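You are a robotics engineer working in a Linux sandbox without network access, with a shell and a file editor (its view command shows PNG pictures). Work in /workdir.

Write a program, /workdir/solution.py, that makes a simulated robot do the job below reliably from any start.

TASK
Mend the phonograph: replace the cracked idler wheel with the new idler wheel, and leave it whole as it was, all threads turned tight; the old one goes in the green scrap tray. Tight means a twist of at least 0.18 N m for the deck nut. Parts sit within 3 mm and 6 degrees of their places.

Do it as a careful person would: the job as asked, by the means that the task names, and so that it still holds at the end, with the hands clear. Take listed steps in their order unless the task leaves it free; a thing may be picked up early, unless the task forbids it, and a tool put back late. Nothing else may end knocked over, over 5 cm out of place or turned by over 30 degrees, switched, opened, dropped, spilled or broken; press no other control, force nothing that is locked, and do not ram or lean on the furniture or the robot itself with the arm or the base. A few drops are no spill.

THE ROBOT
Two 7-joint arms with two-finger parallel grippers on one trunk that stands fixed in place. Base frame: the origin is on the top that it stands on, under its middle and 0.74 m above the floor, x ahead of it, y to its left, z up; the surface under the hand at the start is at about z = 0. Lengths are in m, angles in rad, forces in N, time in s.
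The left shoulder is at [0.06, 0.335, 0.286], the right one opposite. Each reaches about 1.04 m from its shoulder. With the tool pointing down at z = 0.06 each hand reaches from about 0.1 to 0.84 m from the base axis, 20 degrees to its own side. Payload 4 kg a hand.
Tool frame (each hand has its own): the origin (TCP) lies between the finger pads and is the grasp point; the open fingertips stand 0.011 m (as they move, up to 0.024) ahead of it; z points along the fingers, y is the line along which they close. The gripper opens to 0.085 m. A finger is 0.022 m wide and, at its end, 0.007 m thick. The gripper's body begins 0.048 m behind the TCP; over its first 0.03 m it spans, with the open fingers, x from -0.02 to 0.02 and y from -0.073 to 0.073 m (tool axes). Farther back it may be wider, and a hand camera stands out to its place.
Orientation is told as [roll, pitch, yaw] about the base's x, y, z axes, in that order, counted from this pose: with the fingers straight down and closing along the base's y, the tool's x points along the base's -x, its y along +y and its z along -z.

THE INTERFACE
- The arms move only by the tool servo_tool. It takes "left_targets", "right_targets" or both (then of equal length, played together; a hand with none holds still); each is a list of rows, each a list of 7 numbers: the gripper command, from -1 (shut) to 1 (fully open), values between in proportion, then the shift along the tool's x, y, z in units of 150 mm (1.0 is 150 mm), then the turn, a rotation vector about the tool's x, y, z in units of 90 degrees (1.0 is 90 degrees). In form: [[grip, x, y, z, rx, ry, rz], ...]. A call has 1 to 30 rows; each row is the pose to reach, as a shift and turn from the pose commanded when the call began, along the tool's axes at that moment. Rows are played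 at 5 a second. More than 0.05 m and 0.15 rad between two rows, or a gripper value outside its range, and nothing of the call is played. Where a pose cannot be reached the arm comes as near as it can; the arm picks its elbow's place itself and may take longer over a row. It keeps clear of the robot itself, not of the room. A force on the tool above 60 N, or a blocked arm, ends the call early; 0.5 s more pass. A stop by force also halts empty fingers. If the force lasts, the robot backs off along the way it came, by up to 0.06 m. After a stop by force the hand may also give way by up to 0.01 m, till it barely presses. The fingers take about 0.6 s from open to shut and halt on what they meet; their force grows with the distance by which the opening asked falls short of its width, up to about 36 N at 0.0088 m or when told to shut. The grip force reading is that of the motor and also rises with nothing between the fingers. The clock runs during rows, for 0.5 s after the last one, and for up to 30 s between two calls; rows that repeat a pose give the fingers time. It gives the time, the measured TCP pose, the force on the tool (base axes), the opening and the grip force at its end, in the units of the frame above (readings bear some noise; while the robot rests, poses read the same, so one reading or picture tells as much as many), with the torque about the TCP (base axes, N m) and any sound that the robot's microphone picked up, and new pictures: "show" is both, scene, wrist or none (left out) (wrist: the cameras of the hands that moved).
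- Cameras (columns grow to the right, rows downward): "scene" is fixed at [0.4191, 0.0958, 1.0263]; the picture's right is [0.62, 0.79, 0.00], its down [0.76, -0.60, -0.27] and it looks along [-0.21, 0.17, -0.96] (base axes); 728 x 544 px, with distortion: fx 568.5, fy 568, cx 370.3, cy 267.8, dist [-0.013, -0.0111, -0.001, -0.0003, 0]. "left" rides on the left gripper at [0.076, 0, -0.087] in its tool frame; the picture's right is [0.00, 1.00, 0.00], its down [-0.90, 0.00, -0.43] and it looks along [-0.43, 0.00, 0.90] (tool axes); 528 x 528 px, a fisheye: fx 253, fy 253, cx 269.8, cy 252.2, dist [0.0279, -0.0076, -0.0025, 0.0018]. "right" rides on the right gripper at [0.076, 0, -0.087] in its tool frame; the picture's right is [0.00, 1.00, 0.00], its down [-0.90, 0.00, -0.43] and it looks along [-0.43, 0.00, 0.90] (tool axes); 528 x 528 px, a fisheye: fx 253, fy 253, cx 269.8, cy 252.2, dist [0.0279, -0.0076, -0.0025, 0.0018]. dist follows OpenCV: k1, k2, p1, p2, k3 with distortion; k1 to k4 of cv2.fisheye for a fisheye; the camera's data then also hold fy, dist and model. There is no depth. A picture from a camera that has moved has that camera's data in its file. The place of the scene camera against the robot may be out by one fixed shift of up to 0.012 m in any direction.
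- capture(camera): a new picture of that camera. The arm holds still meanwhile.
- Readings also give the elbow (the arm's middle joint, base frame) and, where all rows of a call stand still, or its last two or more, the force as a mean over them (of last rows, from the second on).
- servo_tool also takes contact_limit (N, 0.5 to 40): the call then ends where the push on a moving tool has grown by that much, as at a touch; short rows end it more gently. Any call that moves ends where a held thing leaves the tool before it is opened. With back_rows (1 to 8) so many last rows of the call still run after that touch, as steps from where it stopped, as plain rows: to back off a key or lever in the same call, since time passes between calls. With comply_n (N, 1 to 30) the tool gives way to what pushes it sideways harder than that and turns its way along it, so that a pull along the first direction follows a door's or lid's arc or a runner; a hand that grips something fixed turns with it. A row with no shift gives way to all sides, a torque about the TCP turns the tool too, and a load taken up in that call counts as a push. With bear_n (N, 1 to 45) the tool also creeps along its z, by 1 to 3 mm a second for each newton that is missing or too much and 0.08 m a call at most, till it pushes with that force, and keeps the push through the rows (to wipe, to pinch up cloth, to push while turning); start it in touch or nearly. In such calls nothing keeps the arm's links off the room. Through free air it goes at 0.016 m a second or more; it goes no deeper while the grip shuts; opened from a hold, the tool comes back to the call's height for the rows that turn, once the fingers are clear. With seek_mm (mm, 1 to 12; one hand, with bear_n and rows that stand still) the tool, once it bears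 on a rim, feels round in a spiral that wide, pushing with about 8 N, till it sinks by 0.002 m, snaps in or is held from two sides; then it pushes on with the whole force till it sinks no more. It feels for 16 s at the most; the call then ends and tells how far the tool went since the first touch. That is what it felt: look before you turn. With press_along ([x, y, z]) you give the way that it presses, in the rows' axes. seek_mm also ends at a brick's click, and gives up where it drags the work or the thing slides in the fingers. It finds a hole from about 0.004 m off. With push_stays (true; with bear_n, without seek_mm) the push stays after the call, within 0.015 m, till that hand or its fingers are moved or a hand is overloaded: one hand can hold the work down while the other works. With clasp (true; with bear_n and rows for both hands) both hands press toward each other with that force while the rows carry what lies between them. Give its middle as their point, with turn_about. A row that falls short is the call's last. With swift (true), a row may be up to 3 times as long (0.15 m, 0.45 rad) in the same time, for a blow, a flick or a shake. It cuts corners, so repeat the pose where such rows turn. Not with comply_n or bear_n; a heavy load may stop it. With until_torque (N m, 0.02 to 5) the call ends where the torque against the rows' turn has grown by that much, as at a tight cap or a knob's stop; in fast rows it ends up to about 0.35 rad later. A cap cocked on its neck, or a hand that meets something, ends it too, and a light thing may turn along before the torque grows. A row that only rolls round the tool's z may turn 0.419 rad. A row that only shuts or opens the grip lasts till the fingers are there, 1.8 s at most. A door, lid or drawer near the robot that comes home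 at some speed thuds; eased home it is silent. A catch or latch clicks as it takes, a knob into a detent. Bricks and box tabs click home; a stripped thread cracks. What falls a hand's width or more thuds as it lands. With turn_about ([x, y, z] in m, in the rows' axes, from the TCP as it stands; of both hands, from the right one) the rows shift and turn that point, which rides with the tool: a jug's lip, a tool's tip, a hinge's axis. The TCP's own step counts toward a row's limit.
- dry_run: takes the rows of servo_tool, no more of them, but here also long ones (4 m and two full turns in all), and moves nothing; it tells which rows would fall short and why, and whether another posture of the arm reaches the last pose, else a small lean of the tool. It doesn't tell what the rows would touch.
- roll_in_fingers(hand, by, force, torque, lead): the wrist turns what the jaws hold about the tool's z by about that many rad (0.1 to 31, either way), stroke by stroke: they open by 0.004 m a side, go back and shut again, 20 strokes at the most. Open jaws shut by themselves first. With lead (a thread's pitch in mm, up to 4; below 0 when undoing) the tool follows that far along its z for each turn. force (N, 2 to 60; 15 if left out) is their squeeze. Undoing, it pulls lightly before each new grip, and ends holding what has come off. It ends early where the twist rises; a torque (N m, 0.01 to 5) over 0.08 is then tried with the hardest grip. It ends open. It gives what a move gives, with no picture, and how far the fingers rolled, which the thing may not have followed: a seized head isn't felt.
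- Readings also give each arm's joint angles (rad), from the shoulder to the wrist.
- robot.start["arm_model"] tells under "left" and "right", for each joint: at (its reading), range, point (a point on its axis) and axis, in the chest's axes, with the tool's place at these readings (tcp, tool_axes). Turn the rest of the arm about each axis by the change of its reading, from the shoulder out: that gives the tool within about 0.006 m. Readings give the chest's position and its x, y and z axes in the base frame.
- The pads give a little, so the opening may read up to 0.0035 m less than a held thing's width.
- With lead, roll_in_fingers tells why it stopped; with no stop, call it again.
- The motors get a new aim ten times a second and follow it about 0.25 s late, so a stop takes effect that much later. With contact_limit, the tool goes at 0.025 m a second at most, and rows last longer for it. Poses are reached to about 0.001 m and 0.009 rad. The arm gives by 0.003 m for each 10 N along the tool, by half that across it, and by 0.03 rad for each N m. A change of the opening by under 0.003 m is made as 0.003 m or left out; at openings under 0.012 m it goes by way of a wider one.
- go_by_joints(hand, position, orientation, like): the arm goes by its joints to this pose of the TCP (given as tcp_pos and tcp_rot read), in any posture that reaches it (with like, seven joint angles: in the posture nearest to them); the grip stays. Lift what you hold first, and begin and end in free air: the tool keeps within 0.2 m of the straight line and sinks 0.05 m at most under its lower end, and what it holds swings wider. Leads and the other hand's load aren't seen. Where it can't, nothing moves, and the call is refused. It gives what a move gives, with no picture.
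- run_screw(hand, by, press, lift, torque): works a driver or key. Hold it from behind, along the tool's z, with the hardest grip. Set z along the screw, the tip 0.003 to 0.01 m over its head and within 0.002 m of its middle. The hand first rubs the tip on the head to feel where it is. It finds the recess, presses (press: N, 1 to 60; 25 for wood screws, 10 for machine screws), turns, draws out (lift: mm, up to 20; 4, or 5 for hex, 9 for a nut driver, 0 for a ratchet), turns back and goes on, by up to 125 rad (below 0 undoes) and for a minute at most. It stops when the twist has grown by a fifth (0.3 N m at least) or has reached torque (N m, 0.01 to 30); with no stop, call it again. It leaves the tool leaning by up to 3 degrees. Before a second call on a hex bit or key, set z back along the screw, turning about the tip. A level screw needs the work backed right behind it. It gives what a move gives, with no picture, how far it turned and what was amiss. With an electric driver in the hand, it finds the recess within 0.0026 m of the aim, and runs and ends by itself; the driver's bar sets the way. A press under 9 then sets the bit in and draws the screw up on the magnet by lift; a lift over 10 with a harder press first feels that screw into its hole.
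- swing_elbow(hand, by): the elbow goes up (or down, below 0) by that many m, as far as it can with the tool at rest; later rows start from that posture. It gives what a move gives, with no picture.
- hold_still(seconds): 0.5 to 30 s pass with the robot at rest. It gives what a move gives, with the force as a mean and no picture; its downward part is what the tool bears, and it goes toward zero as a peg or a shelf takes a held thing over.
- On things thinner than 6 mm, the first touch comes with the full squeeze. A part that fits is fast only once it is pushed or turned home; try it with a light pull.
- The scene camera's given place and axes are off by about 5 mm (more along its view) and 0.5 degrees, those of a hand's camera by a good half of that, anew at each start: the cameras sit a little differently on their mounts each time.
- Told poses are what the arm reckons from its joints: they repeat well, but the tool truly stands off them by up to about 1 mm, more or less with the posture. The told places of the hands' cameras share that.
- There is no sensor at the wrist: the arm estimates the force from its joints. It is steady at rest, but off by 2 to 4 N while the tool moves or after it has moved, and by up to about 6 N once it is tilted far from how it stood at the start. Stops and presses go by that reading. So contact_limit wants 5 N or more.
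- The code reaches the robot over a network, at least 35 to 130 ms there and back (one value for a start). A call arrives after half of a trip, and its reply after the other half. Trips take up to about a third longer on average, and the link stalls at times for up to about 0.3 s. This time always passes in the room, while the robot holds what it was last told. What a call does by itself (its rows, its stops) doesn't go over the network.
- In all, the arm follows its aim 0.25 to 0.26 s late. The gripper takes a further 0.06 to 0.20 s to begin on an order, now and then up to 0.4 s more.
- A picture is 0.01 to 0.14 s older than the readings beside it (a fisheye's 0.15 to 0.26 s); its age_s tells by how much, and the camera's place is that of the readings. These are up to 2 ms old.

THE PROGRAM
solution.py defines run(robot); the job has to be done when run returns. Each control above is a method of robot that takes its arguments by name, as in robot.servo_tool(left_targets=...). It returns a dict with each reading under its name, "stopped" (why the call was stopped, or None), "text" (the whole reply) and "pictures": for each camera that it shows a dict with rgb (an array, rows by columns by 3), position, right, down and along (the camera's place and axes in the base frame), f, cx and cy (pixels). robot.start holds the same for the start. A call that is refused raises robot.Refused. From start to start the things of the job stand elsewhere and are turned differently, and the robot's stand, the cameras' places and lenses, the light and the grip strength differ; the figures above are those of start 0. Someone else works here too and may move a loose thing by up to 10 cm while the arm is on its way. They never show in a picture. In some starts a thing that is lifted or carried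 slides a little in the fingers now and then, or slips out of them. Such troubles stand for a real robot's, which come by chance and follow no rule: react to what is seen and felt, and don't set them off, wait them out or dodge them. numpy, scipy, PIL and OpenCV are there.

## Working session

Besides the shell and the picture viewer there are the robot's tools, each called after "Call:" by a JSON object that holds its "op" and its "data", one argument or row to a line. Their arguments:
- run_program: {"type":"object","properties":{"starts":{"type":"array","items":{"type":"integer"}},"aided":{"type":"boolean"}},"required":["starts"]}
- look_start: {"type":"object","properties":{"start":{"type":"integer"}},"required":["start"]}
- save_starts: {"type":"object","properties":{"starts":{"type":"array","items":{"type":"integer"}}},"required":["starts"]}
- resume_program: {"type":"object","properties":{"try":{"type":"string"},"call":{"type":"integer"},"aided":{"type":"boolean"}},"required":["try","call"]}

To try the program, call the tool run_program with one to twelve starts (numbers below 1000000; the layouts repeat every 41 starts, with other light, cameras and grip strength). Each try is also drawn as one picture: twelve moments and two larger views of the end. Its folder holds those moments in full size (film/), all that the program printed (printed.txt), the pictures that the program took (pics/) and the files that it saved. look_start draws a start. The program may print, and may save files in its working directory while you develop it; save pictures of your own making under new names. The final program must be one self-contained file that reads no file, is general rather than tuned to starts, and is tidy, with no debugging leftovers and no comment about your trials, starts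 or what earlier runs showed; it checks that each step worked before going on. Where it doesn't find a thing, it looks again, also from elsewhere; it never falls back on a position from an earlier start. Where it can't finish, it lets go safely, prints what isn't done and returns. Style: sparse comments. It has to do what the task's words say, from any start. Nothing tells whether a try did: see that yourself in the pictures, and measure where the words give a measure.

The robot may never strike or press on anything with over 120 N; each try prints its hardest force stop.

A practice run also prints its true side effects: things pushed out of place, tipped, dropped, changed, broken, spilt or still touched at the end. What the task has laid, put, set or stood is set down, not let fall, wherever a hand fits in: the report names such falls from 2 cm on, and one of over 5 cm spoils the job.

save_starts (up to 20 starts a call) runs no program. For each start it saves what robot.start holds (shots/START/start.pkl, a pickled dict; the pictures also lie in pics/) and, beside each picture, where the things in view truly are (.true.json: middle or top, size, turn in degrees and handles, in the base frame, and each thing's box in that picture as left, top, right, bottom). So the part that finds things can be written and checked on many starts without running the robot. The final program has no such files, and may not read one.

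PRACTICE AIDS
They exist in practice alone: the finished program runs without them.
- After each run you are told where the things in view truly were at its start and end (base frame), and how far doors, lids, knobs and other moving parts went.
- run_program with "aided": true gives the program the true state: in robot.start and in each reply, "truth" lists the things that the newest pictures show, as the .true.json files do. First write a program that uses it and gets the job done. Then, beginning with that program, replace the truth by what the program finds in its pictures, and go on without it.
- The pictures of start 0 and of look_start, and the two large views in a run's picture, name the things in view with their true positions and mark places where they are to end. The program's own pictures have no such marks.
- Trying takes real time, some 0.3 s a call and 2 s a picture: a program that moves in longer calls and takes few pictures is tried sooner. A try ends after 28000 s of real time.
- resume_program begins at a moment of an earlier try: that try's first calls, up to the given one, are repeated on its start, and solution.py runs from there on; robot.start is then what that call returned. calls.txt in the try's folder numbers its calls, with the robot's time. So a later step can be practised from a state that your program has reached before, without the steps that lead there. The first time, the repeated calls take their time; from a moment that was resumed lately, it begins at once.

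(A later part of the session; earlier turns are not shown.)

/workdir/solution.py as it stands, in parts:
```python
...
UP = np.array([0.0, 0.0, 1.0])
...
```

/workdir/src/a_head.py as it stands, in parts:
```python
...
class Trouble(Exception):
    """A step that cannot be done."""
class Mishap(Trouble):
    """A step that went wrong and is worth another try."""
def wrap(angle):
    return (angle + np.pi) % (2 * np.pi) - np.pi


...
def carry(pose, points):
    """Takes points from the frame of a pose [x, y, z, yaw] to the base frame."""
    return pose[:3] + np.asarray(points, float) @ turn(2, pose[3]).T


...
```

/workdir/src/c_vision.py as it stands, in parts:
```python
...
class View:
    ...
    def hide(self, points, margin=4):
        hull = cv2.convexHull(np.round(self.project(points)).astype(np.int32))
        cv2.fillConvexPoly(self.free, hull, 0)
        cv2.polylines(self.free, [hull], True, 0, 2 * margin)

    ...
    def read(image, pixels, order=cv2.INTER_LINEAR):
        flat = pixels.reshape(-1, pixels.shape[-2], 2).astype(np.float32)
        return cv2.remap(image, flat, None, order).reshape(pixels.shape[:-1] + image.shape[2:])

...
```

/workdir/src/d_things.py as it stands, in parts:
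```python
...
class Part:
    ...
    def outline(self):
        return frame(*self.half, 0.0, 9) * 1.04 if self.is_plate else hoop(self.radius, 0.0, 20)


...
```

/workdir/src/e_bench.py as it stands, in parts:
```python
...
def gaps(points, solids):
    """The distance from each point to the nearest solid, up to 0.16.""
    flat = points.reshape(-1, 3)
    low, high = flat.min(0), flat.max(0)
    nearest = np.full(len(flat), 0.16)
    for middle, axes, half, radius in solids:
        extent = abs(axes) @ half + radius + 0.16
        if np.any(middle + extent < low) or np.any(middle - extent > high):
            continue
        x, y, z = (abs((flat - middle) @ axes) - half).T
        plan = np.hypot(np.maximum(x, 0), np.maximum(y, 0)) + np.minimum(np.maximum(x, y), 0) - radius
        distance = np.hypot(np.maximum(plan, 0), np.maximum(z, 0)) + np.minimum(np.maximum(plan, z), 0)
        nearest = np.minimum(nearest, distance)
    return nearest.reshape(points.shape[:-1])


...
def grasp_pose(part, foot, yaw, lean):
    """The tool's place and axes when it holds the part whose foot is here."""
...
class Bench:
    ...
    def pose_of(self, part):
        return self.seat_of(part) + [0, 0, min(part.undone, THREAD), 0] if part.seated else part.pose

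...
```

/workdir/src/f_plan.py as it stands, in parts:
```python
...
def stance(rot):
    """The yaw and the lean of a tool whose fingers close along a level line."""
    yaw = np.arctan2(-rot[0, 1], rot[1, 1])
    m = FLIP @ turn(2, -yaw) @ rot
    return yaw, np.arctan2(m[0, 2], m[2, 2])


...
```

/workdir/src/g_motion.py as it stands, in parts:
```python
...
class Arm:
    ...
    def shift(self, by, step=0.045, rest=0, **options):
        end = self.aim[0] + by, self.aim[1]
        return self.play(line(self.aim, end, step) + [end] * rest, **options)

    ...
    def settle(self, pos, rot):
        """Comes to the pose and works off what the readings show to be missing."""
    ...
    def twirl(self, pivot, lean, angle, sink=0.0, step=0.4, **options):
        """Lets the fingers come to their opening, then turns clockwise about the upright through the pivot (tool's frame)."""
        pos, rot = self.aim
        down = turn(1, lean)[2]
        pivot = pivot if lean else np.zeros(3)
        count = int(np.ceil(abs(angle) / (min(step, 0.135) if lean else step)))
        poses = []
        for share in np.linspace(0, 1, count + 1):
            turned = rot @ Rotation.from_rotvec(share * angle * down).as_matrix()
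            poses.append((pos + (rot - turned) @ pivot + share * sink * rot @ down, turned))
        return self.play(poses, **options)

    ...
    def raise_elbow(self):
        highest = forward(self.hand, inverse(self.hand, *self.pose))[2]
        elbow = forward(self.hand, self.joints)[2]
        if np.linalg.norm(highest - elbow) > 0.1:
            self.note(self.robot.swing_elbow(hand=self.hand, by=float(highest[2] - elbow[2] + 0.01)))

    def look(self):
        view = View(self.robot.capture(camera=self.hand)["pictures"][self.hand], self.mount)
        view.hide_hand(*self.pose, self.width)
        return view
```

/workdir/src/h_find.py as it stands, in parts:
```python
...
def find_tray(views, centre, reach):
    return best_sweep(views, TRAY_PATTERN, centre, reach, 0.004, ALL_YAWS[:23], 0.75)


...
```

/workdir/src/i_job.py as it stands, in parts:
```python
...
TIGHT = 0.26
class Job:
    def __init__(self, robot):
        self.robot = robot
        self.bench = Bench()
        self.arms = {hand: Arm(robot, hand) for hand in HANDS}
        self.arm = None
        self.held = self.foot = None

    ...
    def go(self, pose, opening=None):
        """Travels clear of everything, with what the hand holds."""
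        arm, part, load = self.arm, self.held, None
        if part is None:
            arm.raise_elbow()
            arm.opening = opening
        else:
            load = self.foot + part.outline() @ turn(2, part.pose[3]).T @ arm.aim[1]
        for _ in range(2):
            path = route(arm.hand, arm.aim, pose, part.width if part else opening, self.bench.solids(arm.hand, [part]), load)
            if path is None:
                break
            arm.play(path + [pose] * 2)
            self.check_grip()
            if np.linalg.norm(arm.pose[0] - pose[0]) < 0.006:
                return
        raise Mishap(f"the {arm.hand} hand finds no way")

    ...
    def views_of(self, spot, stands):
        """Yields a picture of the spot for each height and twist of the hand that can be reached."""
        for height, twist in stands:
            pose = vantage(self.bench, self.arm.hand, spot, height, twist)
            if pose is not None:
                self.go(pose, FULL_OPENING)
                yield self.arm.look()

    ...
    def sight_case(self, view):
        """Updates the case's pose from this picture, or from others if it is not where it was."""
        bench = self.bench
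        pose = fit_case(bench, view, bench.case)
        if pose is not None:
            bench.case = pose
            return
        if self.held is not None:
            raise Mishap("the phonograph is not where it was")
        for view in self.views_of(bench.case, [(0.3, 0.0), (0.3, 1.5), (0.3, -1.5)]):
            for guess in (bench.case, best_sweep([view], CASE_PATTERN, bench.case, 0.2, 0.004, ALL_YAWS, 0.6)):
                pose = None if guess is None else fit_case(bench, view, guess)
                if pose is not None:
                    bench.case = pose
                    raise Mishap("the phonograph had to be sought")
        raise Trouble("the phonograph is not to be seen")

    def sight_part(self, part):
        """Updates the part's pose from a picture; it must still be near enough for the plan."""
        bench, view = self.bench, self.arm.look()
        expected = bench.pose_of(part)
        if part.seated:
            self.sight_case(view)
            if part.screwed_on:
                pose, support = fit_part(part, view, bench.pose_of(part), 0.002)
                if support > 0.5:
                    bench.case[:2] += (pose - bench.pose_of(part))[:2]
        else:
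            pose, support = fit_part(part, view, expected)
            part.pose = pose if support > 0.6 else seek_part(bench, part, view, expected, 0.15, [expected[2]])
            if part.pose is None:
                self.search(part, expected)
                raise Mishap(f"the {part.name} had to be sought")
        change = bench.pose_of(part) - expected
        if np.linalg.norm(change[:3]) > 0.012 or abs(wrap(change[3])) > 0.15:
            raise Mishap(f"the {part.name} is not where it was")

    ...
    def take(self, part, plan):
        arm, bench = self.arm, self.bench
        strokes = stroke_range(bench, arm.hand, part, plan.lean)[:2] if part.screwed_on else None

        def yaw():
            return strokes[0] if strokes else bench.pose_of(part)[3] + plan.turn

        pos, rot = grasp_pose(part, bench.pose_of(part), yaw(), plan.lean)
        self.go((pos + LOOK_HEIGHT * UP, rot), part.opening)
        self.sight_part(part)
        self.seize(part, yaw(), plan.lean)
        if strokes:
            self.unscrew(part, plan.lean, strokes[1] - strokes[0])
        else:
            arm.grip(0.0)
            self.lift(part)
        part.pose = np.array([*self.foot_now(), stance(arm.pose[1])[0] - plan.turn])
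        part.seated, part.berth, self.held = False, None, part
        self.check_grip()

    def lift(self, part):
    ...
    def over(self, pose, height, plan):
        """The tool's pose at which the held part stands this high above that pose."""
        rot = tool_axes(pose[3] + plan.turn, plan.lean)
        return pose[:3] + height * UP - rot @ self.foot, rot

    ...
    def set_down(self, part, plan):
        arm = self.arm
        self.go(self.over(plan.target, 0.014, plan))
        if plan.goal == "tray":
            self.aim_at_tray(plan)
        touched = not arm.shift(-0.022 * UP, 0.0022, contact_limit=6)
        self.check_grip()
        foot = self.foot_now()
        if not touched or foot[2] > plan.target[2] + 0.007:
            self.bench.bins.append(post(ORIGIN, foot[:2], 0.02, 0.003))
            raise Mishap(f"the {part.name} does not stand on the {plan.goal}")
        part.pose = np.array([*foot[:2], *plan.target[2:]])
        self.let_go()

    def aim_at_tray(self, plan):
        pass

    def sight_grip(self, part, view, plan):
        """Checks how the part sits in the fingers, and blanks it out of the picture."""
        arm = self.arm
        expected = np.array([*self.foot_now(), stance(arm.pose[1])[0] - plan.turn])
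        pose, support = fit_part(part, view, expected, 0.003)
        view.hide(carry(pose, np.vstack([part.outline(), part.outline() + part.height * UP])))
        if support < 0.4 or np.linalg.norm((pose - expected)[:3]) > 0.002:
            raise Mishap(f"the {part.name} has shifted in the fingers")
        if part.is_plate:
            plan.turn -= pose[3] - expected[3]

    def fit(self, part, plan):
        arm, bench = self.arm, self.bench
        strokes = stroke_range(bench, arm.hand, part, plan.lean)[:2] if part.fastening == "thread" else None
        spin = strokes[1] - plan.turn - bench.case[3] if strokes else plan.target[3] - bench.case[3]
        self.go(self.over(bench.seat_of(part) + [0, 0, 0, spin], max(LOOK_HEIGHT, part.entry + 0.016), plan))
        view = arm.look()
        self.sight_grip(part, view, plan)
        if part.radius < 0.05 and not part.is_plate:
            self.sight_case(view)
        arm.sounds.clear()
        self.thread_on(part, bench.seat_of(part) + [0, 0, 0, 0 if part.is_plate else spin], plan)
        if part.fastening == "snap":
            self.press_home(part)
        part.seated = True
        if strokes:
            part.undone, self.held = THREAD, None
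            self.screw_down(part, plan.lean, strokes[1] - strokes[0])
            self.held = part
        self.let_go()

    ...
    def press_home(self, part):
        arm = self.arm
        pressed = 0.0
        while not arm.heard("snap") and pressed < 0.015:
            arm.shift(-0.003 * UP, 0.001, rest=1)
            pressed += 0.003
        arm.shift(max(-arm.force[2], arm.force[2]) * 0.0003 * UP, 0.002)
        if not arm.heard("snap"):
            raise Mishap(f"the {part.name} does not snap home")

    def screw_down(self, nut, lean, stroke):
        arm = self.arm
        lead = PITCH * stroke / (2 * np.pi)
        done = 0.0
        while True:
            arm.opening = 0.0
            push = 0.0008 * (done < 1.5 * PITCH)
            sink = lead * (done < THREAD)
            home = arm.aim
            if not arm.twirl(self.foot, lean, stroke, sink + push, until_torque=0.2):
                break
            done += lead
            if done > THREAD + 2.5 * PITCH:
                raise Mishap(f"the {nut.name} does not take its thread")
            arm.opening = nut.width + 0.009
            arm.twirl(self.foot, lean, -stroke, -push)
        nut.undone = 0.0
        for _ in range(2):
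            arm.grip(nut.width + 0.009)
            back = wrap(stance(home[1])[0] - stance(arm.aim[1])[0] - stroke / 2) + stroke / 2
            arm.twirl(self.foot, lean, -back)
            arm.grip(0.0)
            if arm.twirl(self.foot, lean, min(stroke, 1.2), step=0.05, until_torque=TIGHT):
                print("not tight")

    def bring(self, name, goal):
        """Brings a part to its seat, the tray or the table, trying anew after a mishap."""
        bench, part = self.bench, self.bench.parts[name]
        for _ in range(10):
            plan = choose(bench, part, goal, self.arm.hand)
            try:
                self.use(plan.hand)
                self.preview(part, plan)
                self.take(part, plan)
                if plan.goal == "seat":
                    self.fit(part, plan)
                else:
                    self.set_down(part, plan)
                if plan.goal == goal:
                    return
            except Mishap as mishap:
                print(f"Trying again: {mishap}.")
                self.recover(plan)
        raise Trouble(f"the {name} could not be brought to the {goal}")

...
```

```bash
cd /workdir; sed -i 's/up to 0.16.""$/up to 0.16."""/' src/e_bench.py; python - <<'E'
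p='src/i_job.py'; s=open(p).read()
def rep(a,b,new):
    global s
    i=s.index(a); j=s.index(b,i); s=s[:i]+new+s[j:]
s=s.replace("self.held = self.foot = None","self.held = self.foot = self.load = None")
rep("        arm, part, load = self.arm, self.held, None","        for _ in range(2):\n            path","""        arm, part, load = self.arm, self.held, self.load
        if part is None:
            arm.raise_elbow()
            arm.opening, load = opening, None
""")
rep("        if self.held is not None:\n            raise Mishap(\"the phonograph is not","        for view in self.views_of(bench.case","")
s=s.replace('''    def sight_part(self, part):''','''    def sight_tray(self, view):
        bench = self.bench
        pose = find_tray([view], bench.tray, 0.13)
        if pose is not None:
            bench.tray = pose
            return
        for view in self.views_of(bench.tray, [(0.3, 0.0), (0.3, 1.5), (0.3, -1.5)]):
            pose = find_tray([view], bench.tray, 0.3)
            if pose is not None:
                bench.tray = pose
                raise Mishap("the tray had to be sought")
        raise Trouble("the tray is not to be seen")

    def sight_part(self, part):''')
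s=s.replace('''        part.seated, part.berth, self.held = False, None, part
''','''        part.seated, part.berth, self.held = False, None, part
        self.load = (carry(part.pose, part.outline()) - arm.pose[0]) @ arm.pose[1]
''')
rep("        self.go(self.over(plan.target, 0.014, plan))","        touched =","""        if plan.goal == "tray":
            self.go(self.over(plan.target, 0.09, plan))
            view = arm.look()
            view.hide(arm.pose[0] + self.load @ arm.pose[1].T)
            self.sight_tray(view)
            plan.target[:2] = self.bench.tray[:2]
        self.go(self.over(plan.target, 0.014, plan))
""")
rep("    def aim_at_tray","    def sight_grip","")
s=s.replace("arm.shift(max(-arm.force[2], arm.force[2]) * 0.0003 * UP, 0.002)","arm.shift(np.clip(arm.force[2] * 0.0003, 0.0005, 0.012) * UP, 0.003)")
s=s.replace("self.screw_down(part, plan.lean, strokes[1] - strokes[0])","self.screw_down(part, plan.lean, *strokes)")
rep("    def screw_down","    def bring",'''    def screw_down(self, nut, lean, low, high):
        """Quick strokes till the twist rises, then slow ones till it has twice more risen to the full torque."""
        arm = self.arm
        turns, stops = 0.0, 0
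        while turns < THREAD / PITCH + 2.5:
            angle, step, torque = (min(high - low, 1.0), 0.06, TIGHT) if stops else (high - low, 0.4, 0.2)
            push = 0.0008 * (turns < 1.4)
            arm.opening = 0.0
            free = arm.twirl(self.foot, lean, angle, min(PITCH * angle / (2 * np.pi), nut.undone) + push, step, until_torque=torque)
            if abs(arm.width - nut.width) > 0.003 or not (free or "torque" in arm.stopped):
                raise Mishap(f"the {nut.name} does not turn")
            if not free:
                angle = angle / 2 + wrap(high - stance(arm.pose[1])[0] - angle / 2)
            turns, stops = turns + angle / (2 * np.pi), 0 if free else stops + 1
            nut.undone = max(THREAD - PITCH * turns, 0.0)
            if stops == 3:
                if nut.undone > PITCH:
                    raise Mishap(f"the {nut.name} jams on its thread")
                nut.undone = 0.0
                return
            arm.opening = nut.width + 0.009
            arm.twirl(self.foot, lean, -angle, -push)
            if not free:
                arm.settle(*grasp_pose(nut, self.bench.pose_of(nut), high, lean))
        nut.undone = THREAD
        raise Mishap(f"the {nut.name} does not take its thread")

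''')
open(p,'w').write(s)
p='src/g_motion.py'; s=open(p).read()
s=s.replace("count = int(np.ceil(abs(angle) / (min(step, 0.135) if lean else step)))","count = int(abs(angle) / (min(step, 0.135) if lean else step)) + 1")
open(p,'w').write(s)
p='src/h_find.py'; s=open(p).read()
s=s.replace("0.004, ALL_YAWS[:23], 0.75)","0.004, ALL_YAWS[:23], 0.72)")
open(p,'w').write(s)
E
cat > dev/wrap.py <<'E'


# ================= DEV ONLY =================
import pickle as _pk, sys as _sys, traceback as _tb, time as _tm
np.set_printoptions(precision=2, suppress=True, linewidth=200)
_LOG = open('log.txt', 'w'); _S = dict(t=0, n=0, truth=[], job=None, ev=[])
def _log(*a): _LOG.write(' '.join(str(x) for x in a) + '\n'); _LOG.flush()
def _ctx():
    f, names = _sys._getframe(2), []
    while f:
        if isinstance(f.f_locals.get('self'), (Job, Arm)) and f.f_code.co_name not in ('play', 'bring', 'inner'): names.append(f.f_code.co_name)
        f = f.f_back
    return '/'.join(names[::-1])
_NAMES = {'spindle cap': 'spindle cap', 'adaptor ring': 'singles adaptor ring', 'platter': 'turntable platter', 'rear nut': 'deck nut', 'front nut': 'deck nut', 'deck plate': 'deck plate', 'keeper cap': 'keeper', 'old wheel': 'cracked idler', 'new wheel': 'new idler'}
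def _true(part, near):
    c = [t for t in _S['truth'] or [] if _NAMES[part.name] in t['name'] and 'centre' in t and 'goal' not in t['name']]
    if not c: return None
    t = min(c, key=lambda t: np.linalg.norm(np.array(t['centre'][:2]) - near[:2]))
    return np.array([*t['centre'][:2], t['foot_top_z'][0], np.radians(t['yaw'])]), t['tilt']
def _cmp(part, pose):
    t = None if pose is None else _true(part, pose)
    return '' if t is None else f"est-true {((pose - t[0])[:3] * 1e3).round(1)} yaw {np.degrees(wrap(pose[3] - t[0][3])):.1f} tilt {t[1]}"
class _Proxy:
    def __init__(s, r): s._r = r; s.start = r.start; s.Refused = r.Refused
    def __getattr__(s, name):
        def inner(**kw):
            ctx = _ctx()
            try: r = getattr(s._r, name)(**kw)
            except s.Refused as e:
                _log('REFUSED', name, ctx, e); raise
            _S['n'] += 1; _S['t'] = r.get('time_s', _S['t'])
            if name == 'capture':
                _S['truth'] = r.get('truth'); job = _S['job']; arm = job.arms.get(kw['camera']); pic = r['pictures'][kw['camera']]
                st = dict(case=job.bench.case, tray=job.bench.tray, leaflet=job.bench.leaflet, parts={n: (p.seated, p.pose, p.undone) for n, p in job.bench.parts.items()}, held=job.held and job.held.name, foot=job.foot)
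                _pk.dump({**pic, 'rgb': None, 'truth': r.get('truth'), 'pose': arm.pose, 'width': arm.width, 'mount': arm.mount, 'state': st, 'ctx': ctx, 'hand': arm.hand, 'n': _S['n']}, open(f"v{_S['n']:03d}.pkl", 'wb'))
                _log(_S['n'], _S['t'], ctx); return r
            h = kw.get('hand') or ('left' if 'left_targets' in kw else 'right')
            ex = [l for l in r['text'].split('\n') if not l.startswith(('time_s', 'left', 'right', 'chest', 'stops so far', 'truth'))]
            _log(_S['n'], _S['t'], ctx, h[0], len(kw.get(h + '_targets', [])), r[h + '_tcp_pos'], r[h + '_tcp_rot'], 'F', r[h + '_ft_force'], 'Tz', r[h + '_wrist_torque'][2], 'w', r[h + '_grip_width'], 'gf', r[h + '_grasp_force'], 'q3,7', r[h + '_joint angles'][2], r[h + '_joint angles'][6], ' | '.join(ex)[:230])
            return r
        return inner
def _hook(owner, name, after):
    old = getattr(owner, name) if isinstance(owner, type) else owner[name]
    def inner(*a, **k):
        r = old(*a, **k); after(r, *a, **k); return r
    if isinstance(owner, type): setattr(owner, name, inner)
    else: owner[name] = inner
_G = globals()
_hook(Job, '__init__', lambda r, job, robot: _S.update(job=job))
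_hook(_G, 'choose', lambda r, b, p, g, *a: _log('## PLAN', p.name, g, '->', r.goal, r.hand, 'lean', round(np.degrees(r.lean)), 'turn', round(np.degrees(r.turn)), r.target))
_hook(_G, 'fit_part', lambda r, p, v, pose, *a: _log('   fit', p.name, 'moved', ((r[0] - pose)[:3] * 1e3).round(1), round(np.degrees((r[0] - pose)[3]), 2), 'sup', round(float(r[1]), 2), _cmp(p, r[0])))
_hook(_G, 'refine', lambda r, v, e, pose, *a, **k: len(e) > 200 and _log('   refine', len(v), 'moved', ((r[0] - pose)[:3] * 1e3).round(1), round(np.degrees((r[0] - pose)[3]), 2), 'sup', round(r[2], 2), ('mount', (r[1] * 1e3).round(1)) if len(v) > 1 else ''))
_hook(_G, 'sweep', lambda r, v, p, c, reach, step, *a: _log('   sweep', p[0][0], len(v), reach, step, r[0], round(float(r[1]), 2)))
_hook(Bench, 'chart', lambda r, b, v: _pk.dump((b.map_centre, b.room, b.doubt, b.bins, b.leaflet), open('map.pkl', 'wb')))
_hook(Job, 'bring', lambda r, job, n, g: _log('## DONE', n, g, _S['t']))
_print = print
def print(*a): _log('!!', *a); _print(f"[{_S['n']}]", *a)
_run = run
def run(robot):
    try: _run(_Proxy(robot))
    except Exception: _log(_tb.format_exc()); _print(_tb.format_exc()[-900:])
    _print('end', _S['t'], 's', _S['n'], 'calls, cpu', round(_tm.process_time()))
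E
cat > dev/mk.sh <<'E'
#!/bin/bash
# mk.sh dev|final [extra]
cd /workdir; cat src/[a-z]_*.py > /tmp/sol.py
if [ "$1" = dev ]; then cat dev/wrap.py >> /tmp/sol.py; fi
if [ -n "$2" ]; then cat $2 >> /tmp/sol.py; fi
python -m py_compile /tmp/sol.py && cp /tmp/sol.py solution.py && wc -l solution.py
E
chmod +x dev/mk.sh; dev/mk.sh dev; python -m pyflakes /tmp/sol.py 2>&1 | head; (OMP_NUM_THREADS=1 python dev/p1.py 1 9 11 16 > /tmp/o1 &  OMP_NUM_THREADS=1 python dev/p1.py 21 29 34 38 > /tmp/o2; wait); cat /tmp/o1 /tmp/o2
```

```text
1533 solution.py
python3.13: No module named pyflakes
1 scR arR ppR rnR[180] fnR[180] dpR kcR owL nwL-18* nwL kcR dpR fnR[180] rnR[180] ppR arR scR 11s 0.8
9 scR arR ppR rnR[180] fnR[180] dpR kcR owR nwL kcR dpR fnR[180] rnR[180] ppR arR scR 12s 0.8
11 scL arL ppL rnL[180] fnL[180] dpL4 kcL owL nwL kcL dpR fnL[180] rnL[180] ppL arL scL 12s 1.0
16 scR arR ppR rnR[180] fnR[180] dpR-13 kcR owR nwR kcR dpR-13 fnR[180] rnR[180] ppR arR scR 12s 1.1
21 scL arL ppR-4 rnR-24[90] fnR[180] dpL kcL owL nwR-30* nwL kcL dpL fnR[180] rnR-24[90] ppR-4 arL scL 11s 0.8
29 scL arL ppL rnL[180] fnR[135] dpL-4 kcR owR nwL-4 kcR dpL-4 fnR[135] rnL[180] ppL arL scL 11s 0.7
34 scR arR ppL-4 rnL[180] fnR[45] dpR kcR owR nwL-18* nwR kcR dpR fnR[45] rnL[180] ppL-4 arR scR 17s 6.1
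38 scL arL ppL rnL[45] fnL[180] dpL kcL owL nwL kcL dpL fnL[180] rnL[45] ppL arL scL 11s 0.8
```

Call:
{"op": "run_program", "data": {
  "starts": [3,0,23,17,6,26],
  "aided": true
}}

```text
start 3: the program ran to its end; ended at 728 s after 366 calls; force stops 0; side effects: none; picture: runs/016_start3/film.png
truly, at the start (base frame, m): phonograph case middle [0.392, 0.161, 0.053], turned -170.0 degrees; new idler wheel middle [0.591, 0.03, 0.009], turned 20.0 degrees; deck plate middle [0.417, 0.161, 0.064], turned -170.0 degrees; turntable platter middle [0.417, 0.161, 0.079], turned -170.0 degrees; singles adaptor ring middle [0.417, 0.161, 0.086], turned -170.0 degrees; deck nut middle [0.516, 0.1, 0.067], turned -170.0 degrees; deck nut middle [0.318, 0.222, 0.067], turned -170.0 degrees; spindle cap middle [0.417, 0.161, 0.104], turned -170.0 degrees; green scrap tray top [0.132, 0.0, 0.004], turned -5.0 degrees; leaflet middle [0.523, -0.249, 0.133], turned 164.0 degrees; scrap tray middle [0.132, 0.0, 0.011], turned 175.0 degrees
truly, at the end (base frame, m): phonograph case middle [0.392, 0.161, 0.053], turned -170.0 degrees; new idler wheel middle [0.364, 0.152, 0.034], turned 63.0 degrees; deck plate middle [0.717, 0.205, 0.009], turned -146.0 degrees; turntable platter middle [0.149, 0.161, 0.017], turned -146.0 degrees; singles adaptor ring middle [0.252, -0.065, 0.008], turned 147.0 degrees; idler keeper cap middle [0.566, 0.297, 0.005], turned -154.0 degrees; deck nut middle [0.402, -0.018, 0.008], turned -70.0 degrees; deck nut middle [0.552, -0.048, 0.008], turned -127.0 degrees; spindle cap middle [0.478, -0.018, 0.008], turned 171.0 degrees; cracked idler wheel middle [0.135, 0.003, 0.013], turned 170.0 degrees; green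 scrap tray top [0.132, 0.0, 0.004], turned -5.0 degrees
[202] Trying again: the fingers missed the new wheel.
[206] Trying again: the new wheel is not where it was.
[237] Trying again: the keeper cap has shifted in the fingers.
[252] Trying again: the keeper cap has shifted in the fingers.
[265] Trying again: the keeper cap has shifted in the fingers.
[277] Trying again: the keeper cap has shifted in the fingers.
[292] Trying again: the keeper cap has shifted in the fingers.
[304] Trying again: the keeper cap has shifted in the fingers.
[316] Trying again: the keeper cap has shifted in the fingers.
[331] Trying again: the keeper cap has shifted in the fingers.
[346] Trying again: the keeper cap has shifted in the fingers.
[361] Trying again: the keeper cap has shifted in the fingers.
[365] Stopped: the keeper cap could not be brought to the seat. Not done: keeper cap to the seat, deck plate to the seat, front nut to the seat, rear nut to the seat, platter to the seat, adaptor ring to the seat, spindle cap to the seat
end 728.4 s 366 calls, cpu 27

start 0: the program ran to its end; ended at 1014 s after 485 calls; force stops 0; side effects: none; picture: runs/016_start0/film.png
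truly, at the start (base frame, m): phonograph case middle [0.301, 0.177, 0.053], turned 66.0 degrees; new idler wheel middle [0.053, -0.089, 0.009], turned 9.0 degrees; deck plate middle [0.286, 0.156, 0.064], turned 66.0 degrees; turntable platter middle [0.286, 0.156, 0.079], turned 66.0 degrees; singles adaptor ring middle [0.286, 0.156, 0.086], turned 66.0 degrees; deck nut middle [0.18, 0.108, 0.067], turned 66.0 degrees; deck nut middle [0.391, 0.205, 0.067], turned 66.0 degrees; spindle cap middle [0.286, 0.156, 0.104], turned 66.0 degrees; green scrap tray top [0.223, 0.446, 0.004], turned -87.0 degrees; scrap tray middle [0.223, 0.446, 0.011], turned 93.0 degrees
truly, at the end (base frame, m): phonograph case middle [0.3, 0.177, 0.053], turned 66.0 degrees; deck plate middle [0.286, 0.156, 0.064], turned 66.0 degrees; turntable platter middle [0.285, 0.157, 0.079], turned 74.0 degrees; singles adaptor ring middle [0.285, 0.156, 0.086], turned 66.0 degrees; deck nut middle [0.18, 0.108, 0.067], turned -135.0 degrees; deck nut middle [0.391, 0.205, 0.067], turned -164.0 degrees; spindle cap middle [0.286, 0.157, 0.104], turned 66.0 degrees; cracked idler wheel middle [0.226, 0.447, 0.013], turned 60.0 degrees; green scrap tray top [0.223, 0.446, 0.004], turned -87.0 degrees
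end 1014.4 s 485 calls, cpu 21

start 23: the program ran to its end; ended at 672 s after 330 calls; force stops 0; side effects: none; picture: runs/016_start23/film.png
truly, at the start (base frame, m): phonograph case middle [0.435, -0.069, 0.053], turned -172.0 degrees; new idler wheel middle [0.672, 0.037, 0.009], turned -110.0 degrees; deck plate middle [0.461, -0.071, 0.064], turned -172.0 degrees; turntable platter middle [0.461, -0.071, 0.079], turned -172.0 degrees; singles adaptor ring middle [0.461, -0.071, 0.086], turned -172.0 degrees; deck nut middle [0.557, -0.135, 0.067], turned -172.0 degrees; deck nut middle [0.364, -0.006, 0.067], turned -172.0 degrees; spindle cap middle [0.461, -0.071, 0.104], turned -172.0 degrees; green scrap tray top [0.377, 0.18, 0.004], turned 109.0 degrees; leaflet middle [0.388, -0.349, 0.133], turned 177.0 degrees; scrap tray middle [0.377, 0.18, 0.011], turned -71.0 degrees
truly, at the end (base frame, m): phonograph case middle [0.434, -0.072, 0.053], turned -172.0 degrees; new idler wheel middle [0.406, -0.081, 0.034], turned -102.0 degrees; deck plate middle [0.176, 0.139, 0.009], turned -148.0 degrees; turntable platter middle [0.717, -0.146, 0.017], turned 164.0 degrees; singles adaptor ring middle [0.521, 0.123, 0.008], turned -165.0 degrees; idler keeper cap middle [0.232, 0.153, 0.012], turned 84.0 degrees; deck nut middle [0.445, 0.093, 0.008], turned -64.0 degrees; deck nut middle [0.324, 0.061, 0.008], turned -72.0 degrees; spindle cap middle [0.221, -0.041, 0.008], turned -149.0 degrees; cracked idler wheel middle [0.374, 0.179, 0.013], turned -131.0 degrees; green scrap tray top [0.377, 0.18, 0.004], turned 109.0 degrees
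[220] Trying again: the keeper cap has shifted in the fingers.
[234] Trying again: the keeper cap has shifted in the fingers.
[249] Trying again: the keeper cap has shifted in the fingers.
[261] Trying again: the keeper cap has shifted in the fingers.
[269] Trying again: the keeper cap had to be sought.
[282] Trying again: the keeper cap has shifted in the fingers.
[297] Trying again: the keeper cap has shifted in the fingers.
[309] Trying again: the keeper cap has shifted in the fingers.
[324] Trying again: the keeper cap has shifted in the fingers.
[329] Stopped: no hand can bring the keeper cap to the seat. Not done: keeper cap to the seat, deck plate to the seat, front nut to the seat, rear nut to the seat, platter to the seat, adaptor ring to the seat, spindle cap to the seat
end 672.0 s 330 calls, cpu 24

start 17: the program ran to its end; ended at 686 s after 340 calls; force stops 0; side effects: none; picture: runs/016_start17/film.png
truly, at the start (base frame, m): phonograph case middle [0.453, 0.123, 0.053], turned 173.0 degrees; new idler wheel middle [0.528, -0.083, 0.009], turned 173.0 degrees; deck plate middle [0.477, 0.115, 0.064], turned 173.0 degrees; turntable platter middle [0.477, 0.115, 0.079], turned 173.0 degrees; singles adaptor ring middle [0.477, 0.115, 0.086], turned 173.0 degrees; deck nut middle [0.554, 0.028, 0.067], turned 173.0 degrees; deck nut middle [0.4, 0.202, 0.067], turned 173.0 degrees; spindle cap middle [0.477, 0.115, 0.104], turned 173.0 degrees; green scrap tray top [0.249, -0.086, 0.004], turned -32.0 degrees; scrap tray middle [0.249, -0.086, 0.011], turned 148.0 degrees; leaflet middle [0.405, -0.355, 0.133], turned 168.0 degrees
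truly, at the end (base frame, m): phonograph case middle [0.452, 0.123, 0.053], turned 173.0 degrees; new idler wheel middle [0.424, 0.121, 0.034], turned -164.0 degrees; deck plate middle [0.732, 0.144, 0.009], turned 180.0 degrees; turntable platter middle [0.192, 0.099, 0.017], turned 143.0 degrees; singles adaptor ring middle [0.567, 0.295, 0.008], turned -169.0 degrees; idler keeper cap middle [0.357, -0.11, 0.005], turned 139.0 degrees; deck nut middle [0.388, 0.296, 0.008], turned -44.0 degrees; deck nut middle [0.476, -0.035, 0.008], turned -152.0 degrees; spindle cap middle [0.418, -0.064, 0.008], turned 148.0 degrees; cracked idler wheel middle [0.248, -0.084, 0.013], turned 120.0 degrees; green scrap tray top [0.25, -0.086, 0.004], turned -32.0 degrees
[208] Trying again: the keeper cap has shifted in the fingers.
[220] Trying again: the keeper cap has shifted in the fingers.
[235] Trying again: the keeper cap has shifted in the fingers.
[248] Trying again: the keeper cap has shifted in the fingers.
[263] Trying again: the keeper cap has shifted in the fingers.
[278] Trying again: the keeper cap has shifted in the fingers.
[290] Trying again: the keeper cap has shifted in the fingers.
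[305] Trying again: the keeper cap has shifted in the fingers.
[320] Trying again: the keeper cap has shifted in the fingers.
[335] Trying again: the keeper cap has shifted in the fingers.
[339] Stopped: the keeper cap could not be brought to the seat. Not done: keeper cap to the seat, deck plate to the seat, front nut to the seat, rear nut to the seat, platter to the seat, adaptor ring to the seat, spindle cap to the seat
end 685.6 s 340 calls, cpu 23

start 6: the program ran to its end; ended at 672 s after 323 calls; force stops 0; side effects: none; picture: runs/016_start6/film.png
truly, at the start (base frame, m): phonograph case middle [0.262, -0.139, 0.053], turned -92.0 degrees; new idler wheel middle [0.113, 0.177, 0.009], turned 125.0 degrees; deck plate middle [0.268, -0.114, 0.064], turned -92.0 degrees; turntable platter middle [0.268, -0.114, 0.079], turned -92.0 degrees; singles adaptor ring middle [0.268, -0.114, 0.086], turned -92.0 degrees; deck nut middle [0.348, -0.03, 0.067], turned -92.0 degrees; deck nut middle [0.188, -0.198, 0.067], turned -92.0 degrees; spindle cap middle [0.268, -0.114, 0.104], turned -92.0 degrees; green scrap tray top [0.315, -0.366, 0.004], turned 69.0 degrees; parts bin middle [0.53, -0.65, 0.063], turned -90.0 degrees; leaflet middle [0.576, -0.238, 0.133], turned -71.0 degrees; scrap tray middle [0.315, -0.366, 0.011], turned -111.0 degrees
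truly, at the end (base frame, m): phonograph case middle [0.262, -0.139, 0.053], turned -92.0 degrees; new idler wheel middle [0.266, -0.167, 0.034], turned 153.0 degrees; deck plate middle [0.433, 0.142, 0.009], turned -13.0 degrees; turntable platter middle [0.238, -0.55, 0.017], turned 174.0 degrees; singles adaptor ring middle [0.072, -0.129, 0.008], turned -118.0 degrees; idler keeper cap middle [0.314, 0.036, 0.005], turned -107.0 degrees; deck nut middle [0.227, 0.171, 0.008], turned 25.0 degrees; deck nut middle [0.269, 0.036, 0.008], turned -1.0 degrees; spindle cap middle [0.224, 0.068, 0.008], turned -88.0 degrees; cracked idler wheel middle [0.316, -0.368, 0.013], turned -169.0 degrees; green scrap tray top [0.314, -0.366, 0.004], turned 69.0 degrees
[244] Trying again: the keeper cap has shifted in the fingers.
[253] Trying again: the keeper cap had to be sought.
[259] Trying again: the keeper cap had to be sought.
[265] Trying again: the keeper cap had to be sought.
[271] Trying again: the keeper cap had to be sought.
[277] Trying again: the keeper cap had to be sought.
[283] Trying again: the keeper cap had to be sought.
[289] Trying again: the keeper cap had to be sought.
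[302] Trying again: the keeper cap has shifted in the fingers.
[317] Trying again: the keeper cap has shifted in the fingers.
[321] Stopped: the keeper cap could not be brought to the seat. Not done: keeper cap to the seat, deck plate to the seat, front nut to the seat, rear nut to the seat, platter to the seat, adaptor ring to the seat, spindle cap to the seat
end 672.1 s 323 calls, cpu 28

start 26: the program ran to its end; ended at 694 s after 360 calls; force stops 0; side effects: none; picture: runs/016_start26/film.png
truly, at the start (base frame, m): phonograph case middle [0.213, -0.039, 0.053], turned -4.0 degrees; new idler wheel middle [0.014, -0.154, 0.009], turned 127.0 degrees; deck plate middle [0.189, -0.032, 0.064], turned -4.0 degrees; turntable platter middle [0.189, -0.032, 0.079], turned -4.0 degrees; singles adaptor ring middle [0.189, -0.032, 0.086], turned -4.0 degrees; deck nut middle [0.108, 0.052, 0.067], turned -4.0 degrees; deck nut middle [0.27, -0.115, 0.067], turned -4.0 degrees; spindle cap middle [0.189, -0.032, 0.104], turned -4.0 degrees; green scrap tray top [0.489, -0.022, 0.004], turned -174.0 degrees; leaflet middle [0.345, 0.205, 0.133], turned 3.0 degrees; scrap tray middle [0.489, -0.022, 0.011], turned 6.0 degrees; parts bin middle [0.75, 0.23, 0.063], turned 0.0 degrees
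truly, at the end (base frame, m): phonograph case middle [0.213, -0.039, 0.053], turned -5.0 degrees; new idler wheel middle [0.014, -0.154, 0.009], turned 127.0 degrees; deck plate middle [0.278, -0.288, 0.009], turned 4.0 degrees; turntable platter middle [0.504, -0.183, 0.017], turned 4.0 degrees; singles adaptor ring middle [0.624, -0.002, 0.008], turned 30.0 degrees; idler keeper cap middle [0.399, -0.031, 0.005], turned 41.0 degrees; deck nut middle [0.491, -0.016, 0.012], turned -153.0 degrees; deck nut middle [0.144, -0.167, 0.008], turned 63.0 degrees; spindle cap middle [0.399, -0.093, 0.008], turned 52.0 degrees; cracked idler wheel middle [0.564, 0.058, 0.009], turned -63.0 degrees; green scrap tray top [0.489, -0.022, 0.004], turned -174.0 degrees; leaflet middle [0.345, 0.205, 0.133], turned 3.0 degrees
[211] Trying again: the old wheel does not stand on the tray.
[225] Trying again: the old wheel does not stand on the tray.
[239] Trying again: the old wheel does not stand on the tray.
[256] Trying again: the old wheel does not stand on the tray.
[273] Trying again: the old wheel does not stand on the tray.
[290] Trying again: the old wheel does not stand on the tray.
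[307] Trying again: the old wheel does not stand on the tray.
[324] Trying again: the old wheel does not stand on the tray.
[341] Trying again: the old wheel does not stand on the tray.
[355] Trying again: the old wheel does not stand on the tray.
[359] Stopped: the old wheel could not be brought to the tray. Not done: old wheel to the tray, new wheel to the seat, keeper cap to the seat, deck plate to the seat, front nut to the seat, rear nut to the seat, platter to the seat, adaptor ring to the seat, spindle cap to the seat
end 694.2 s 360 calls, cpu 23
```

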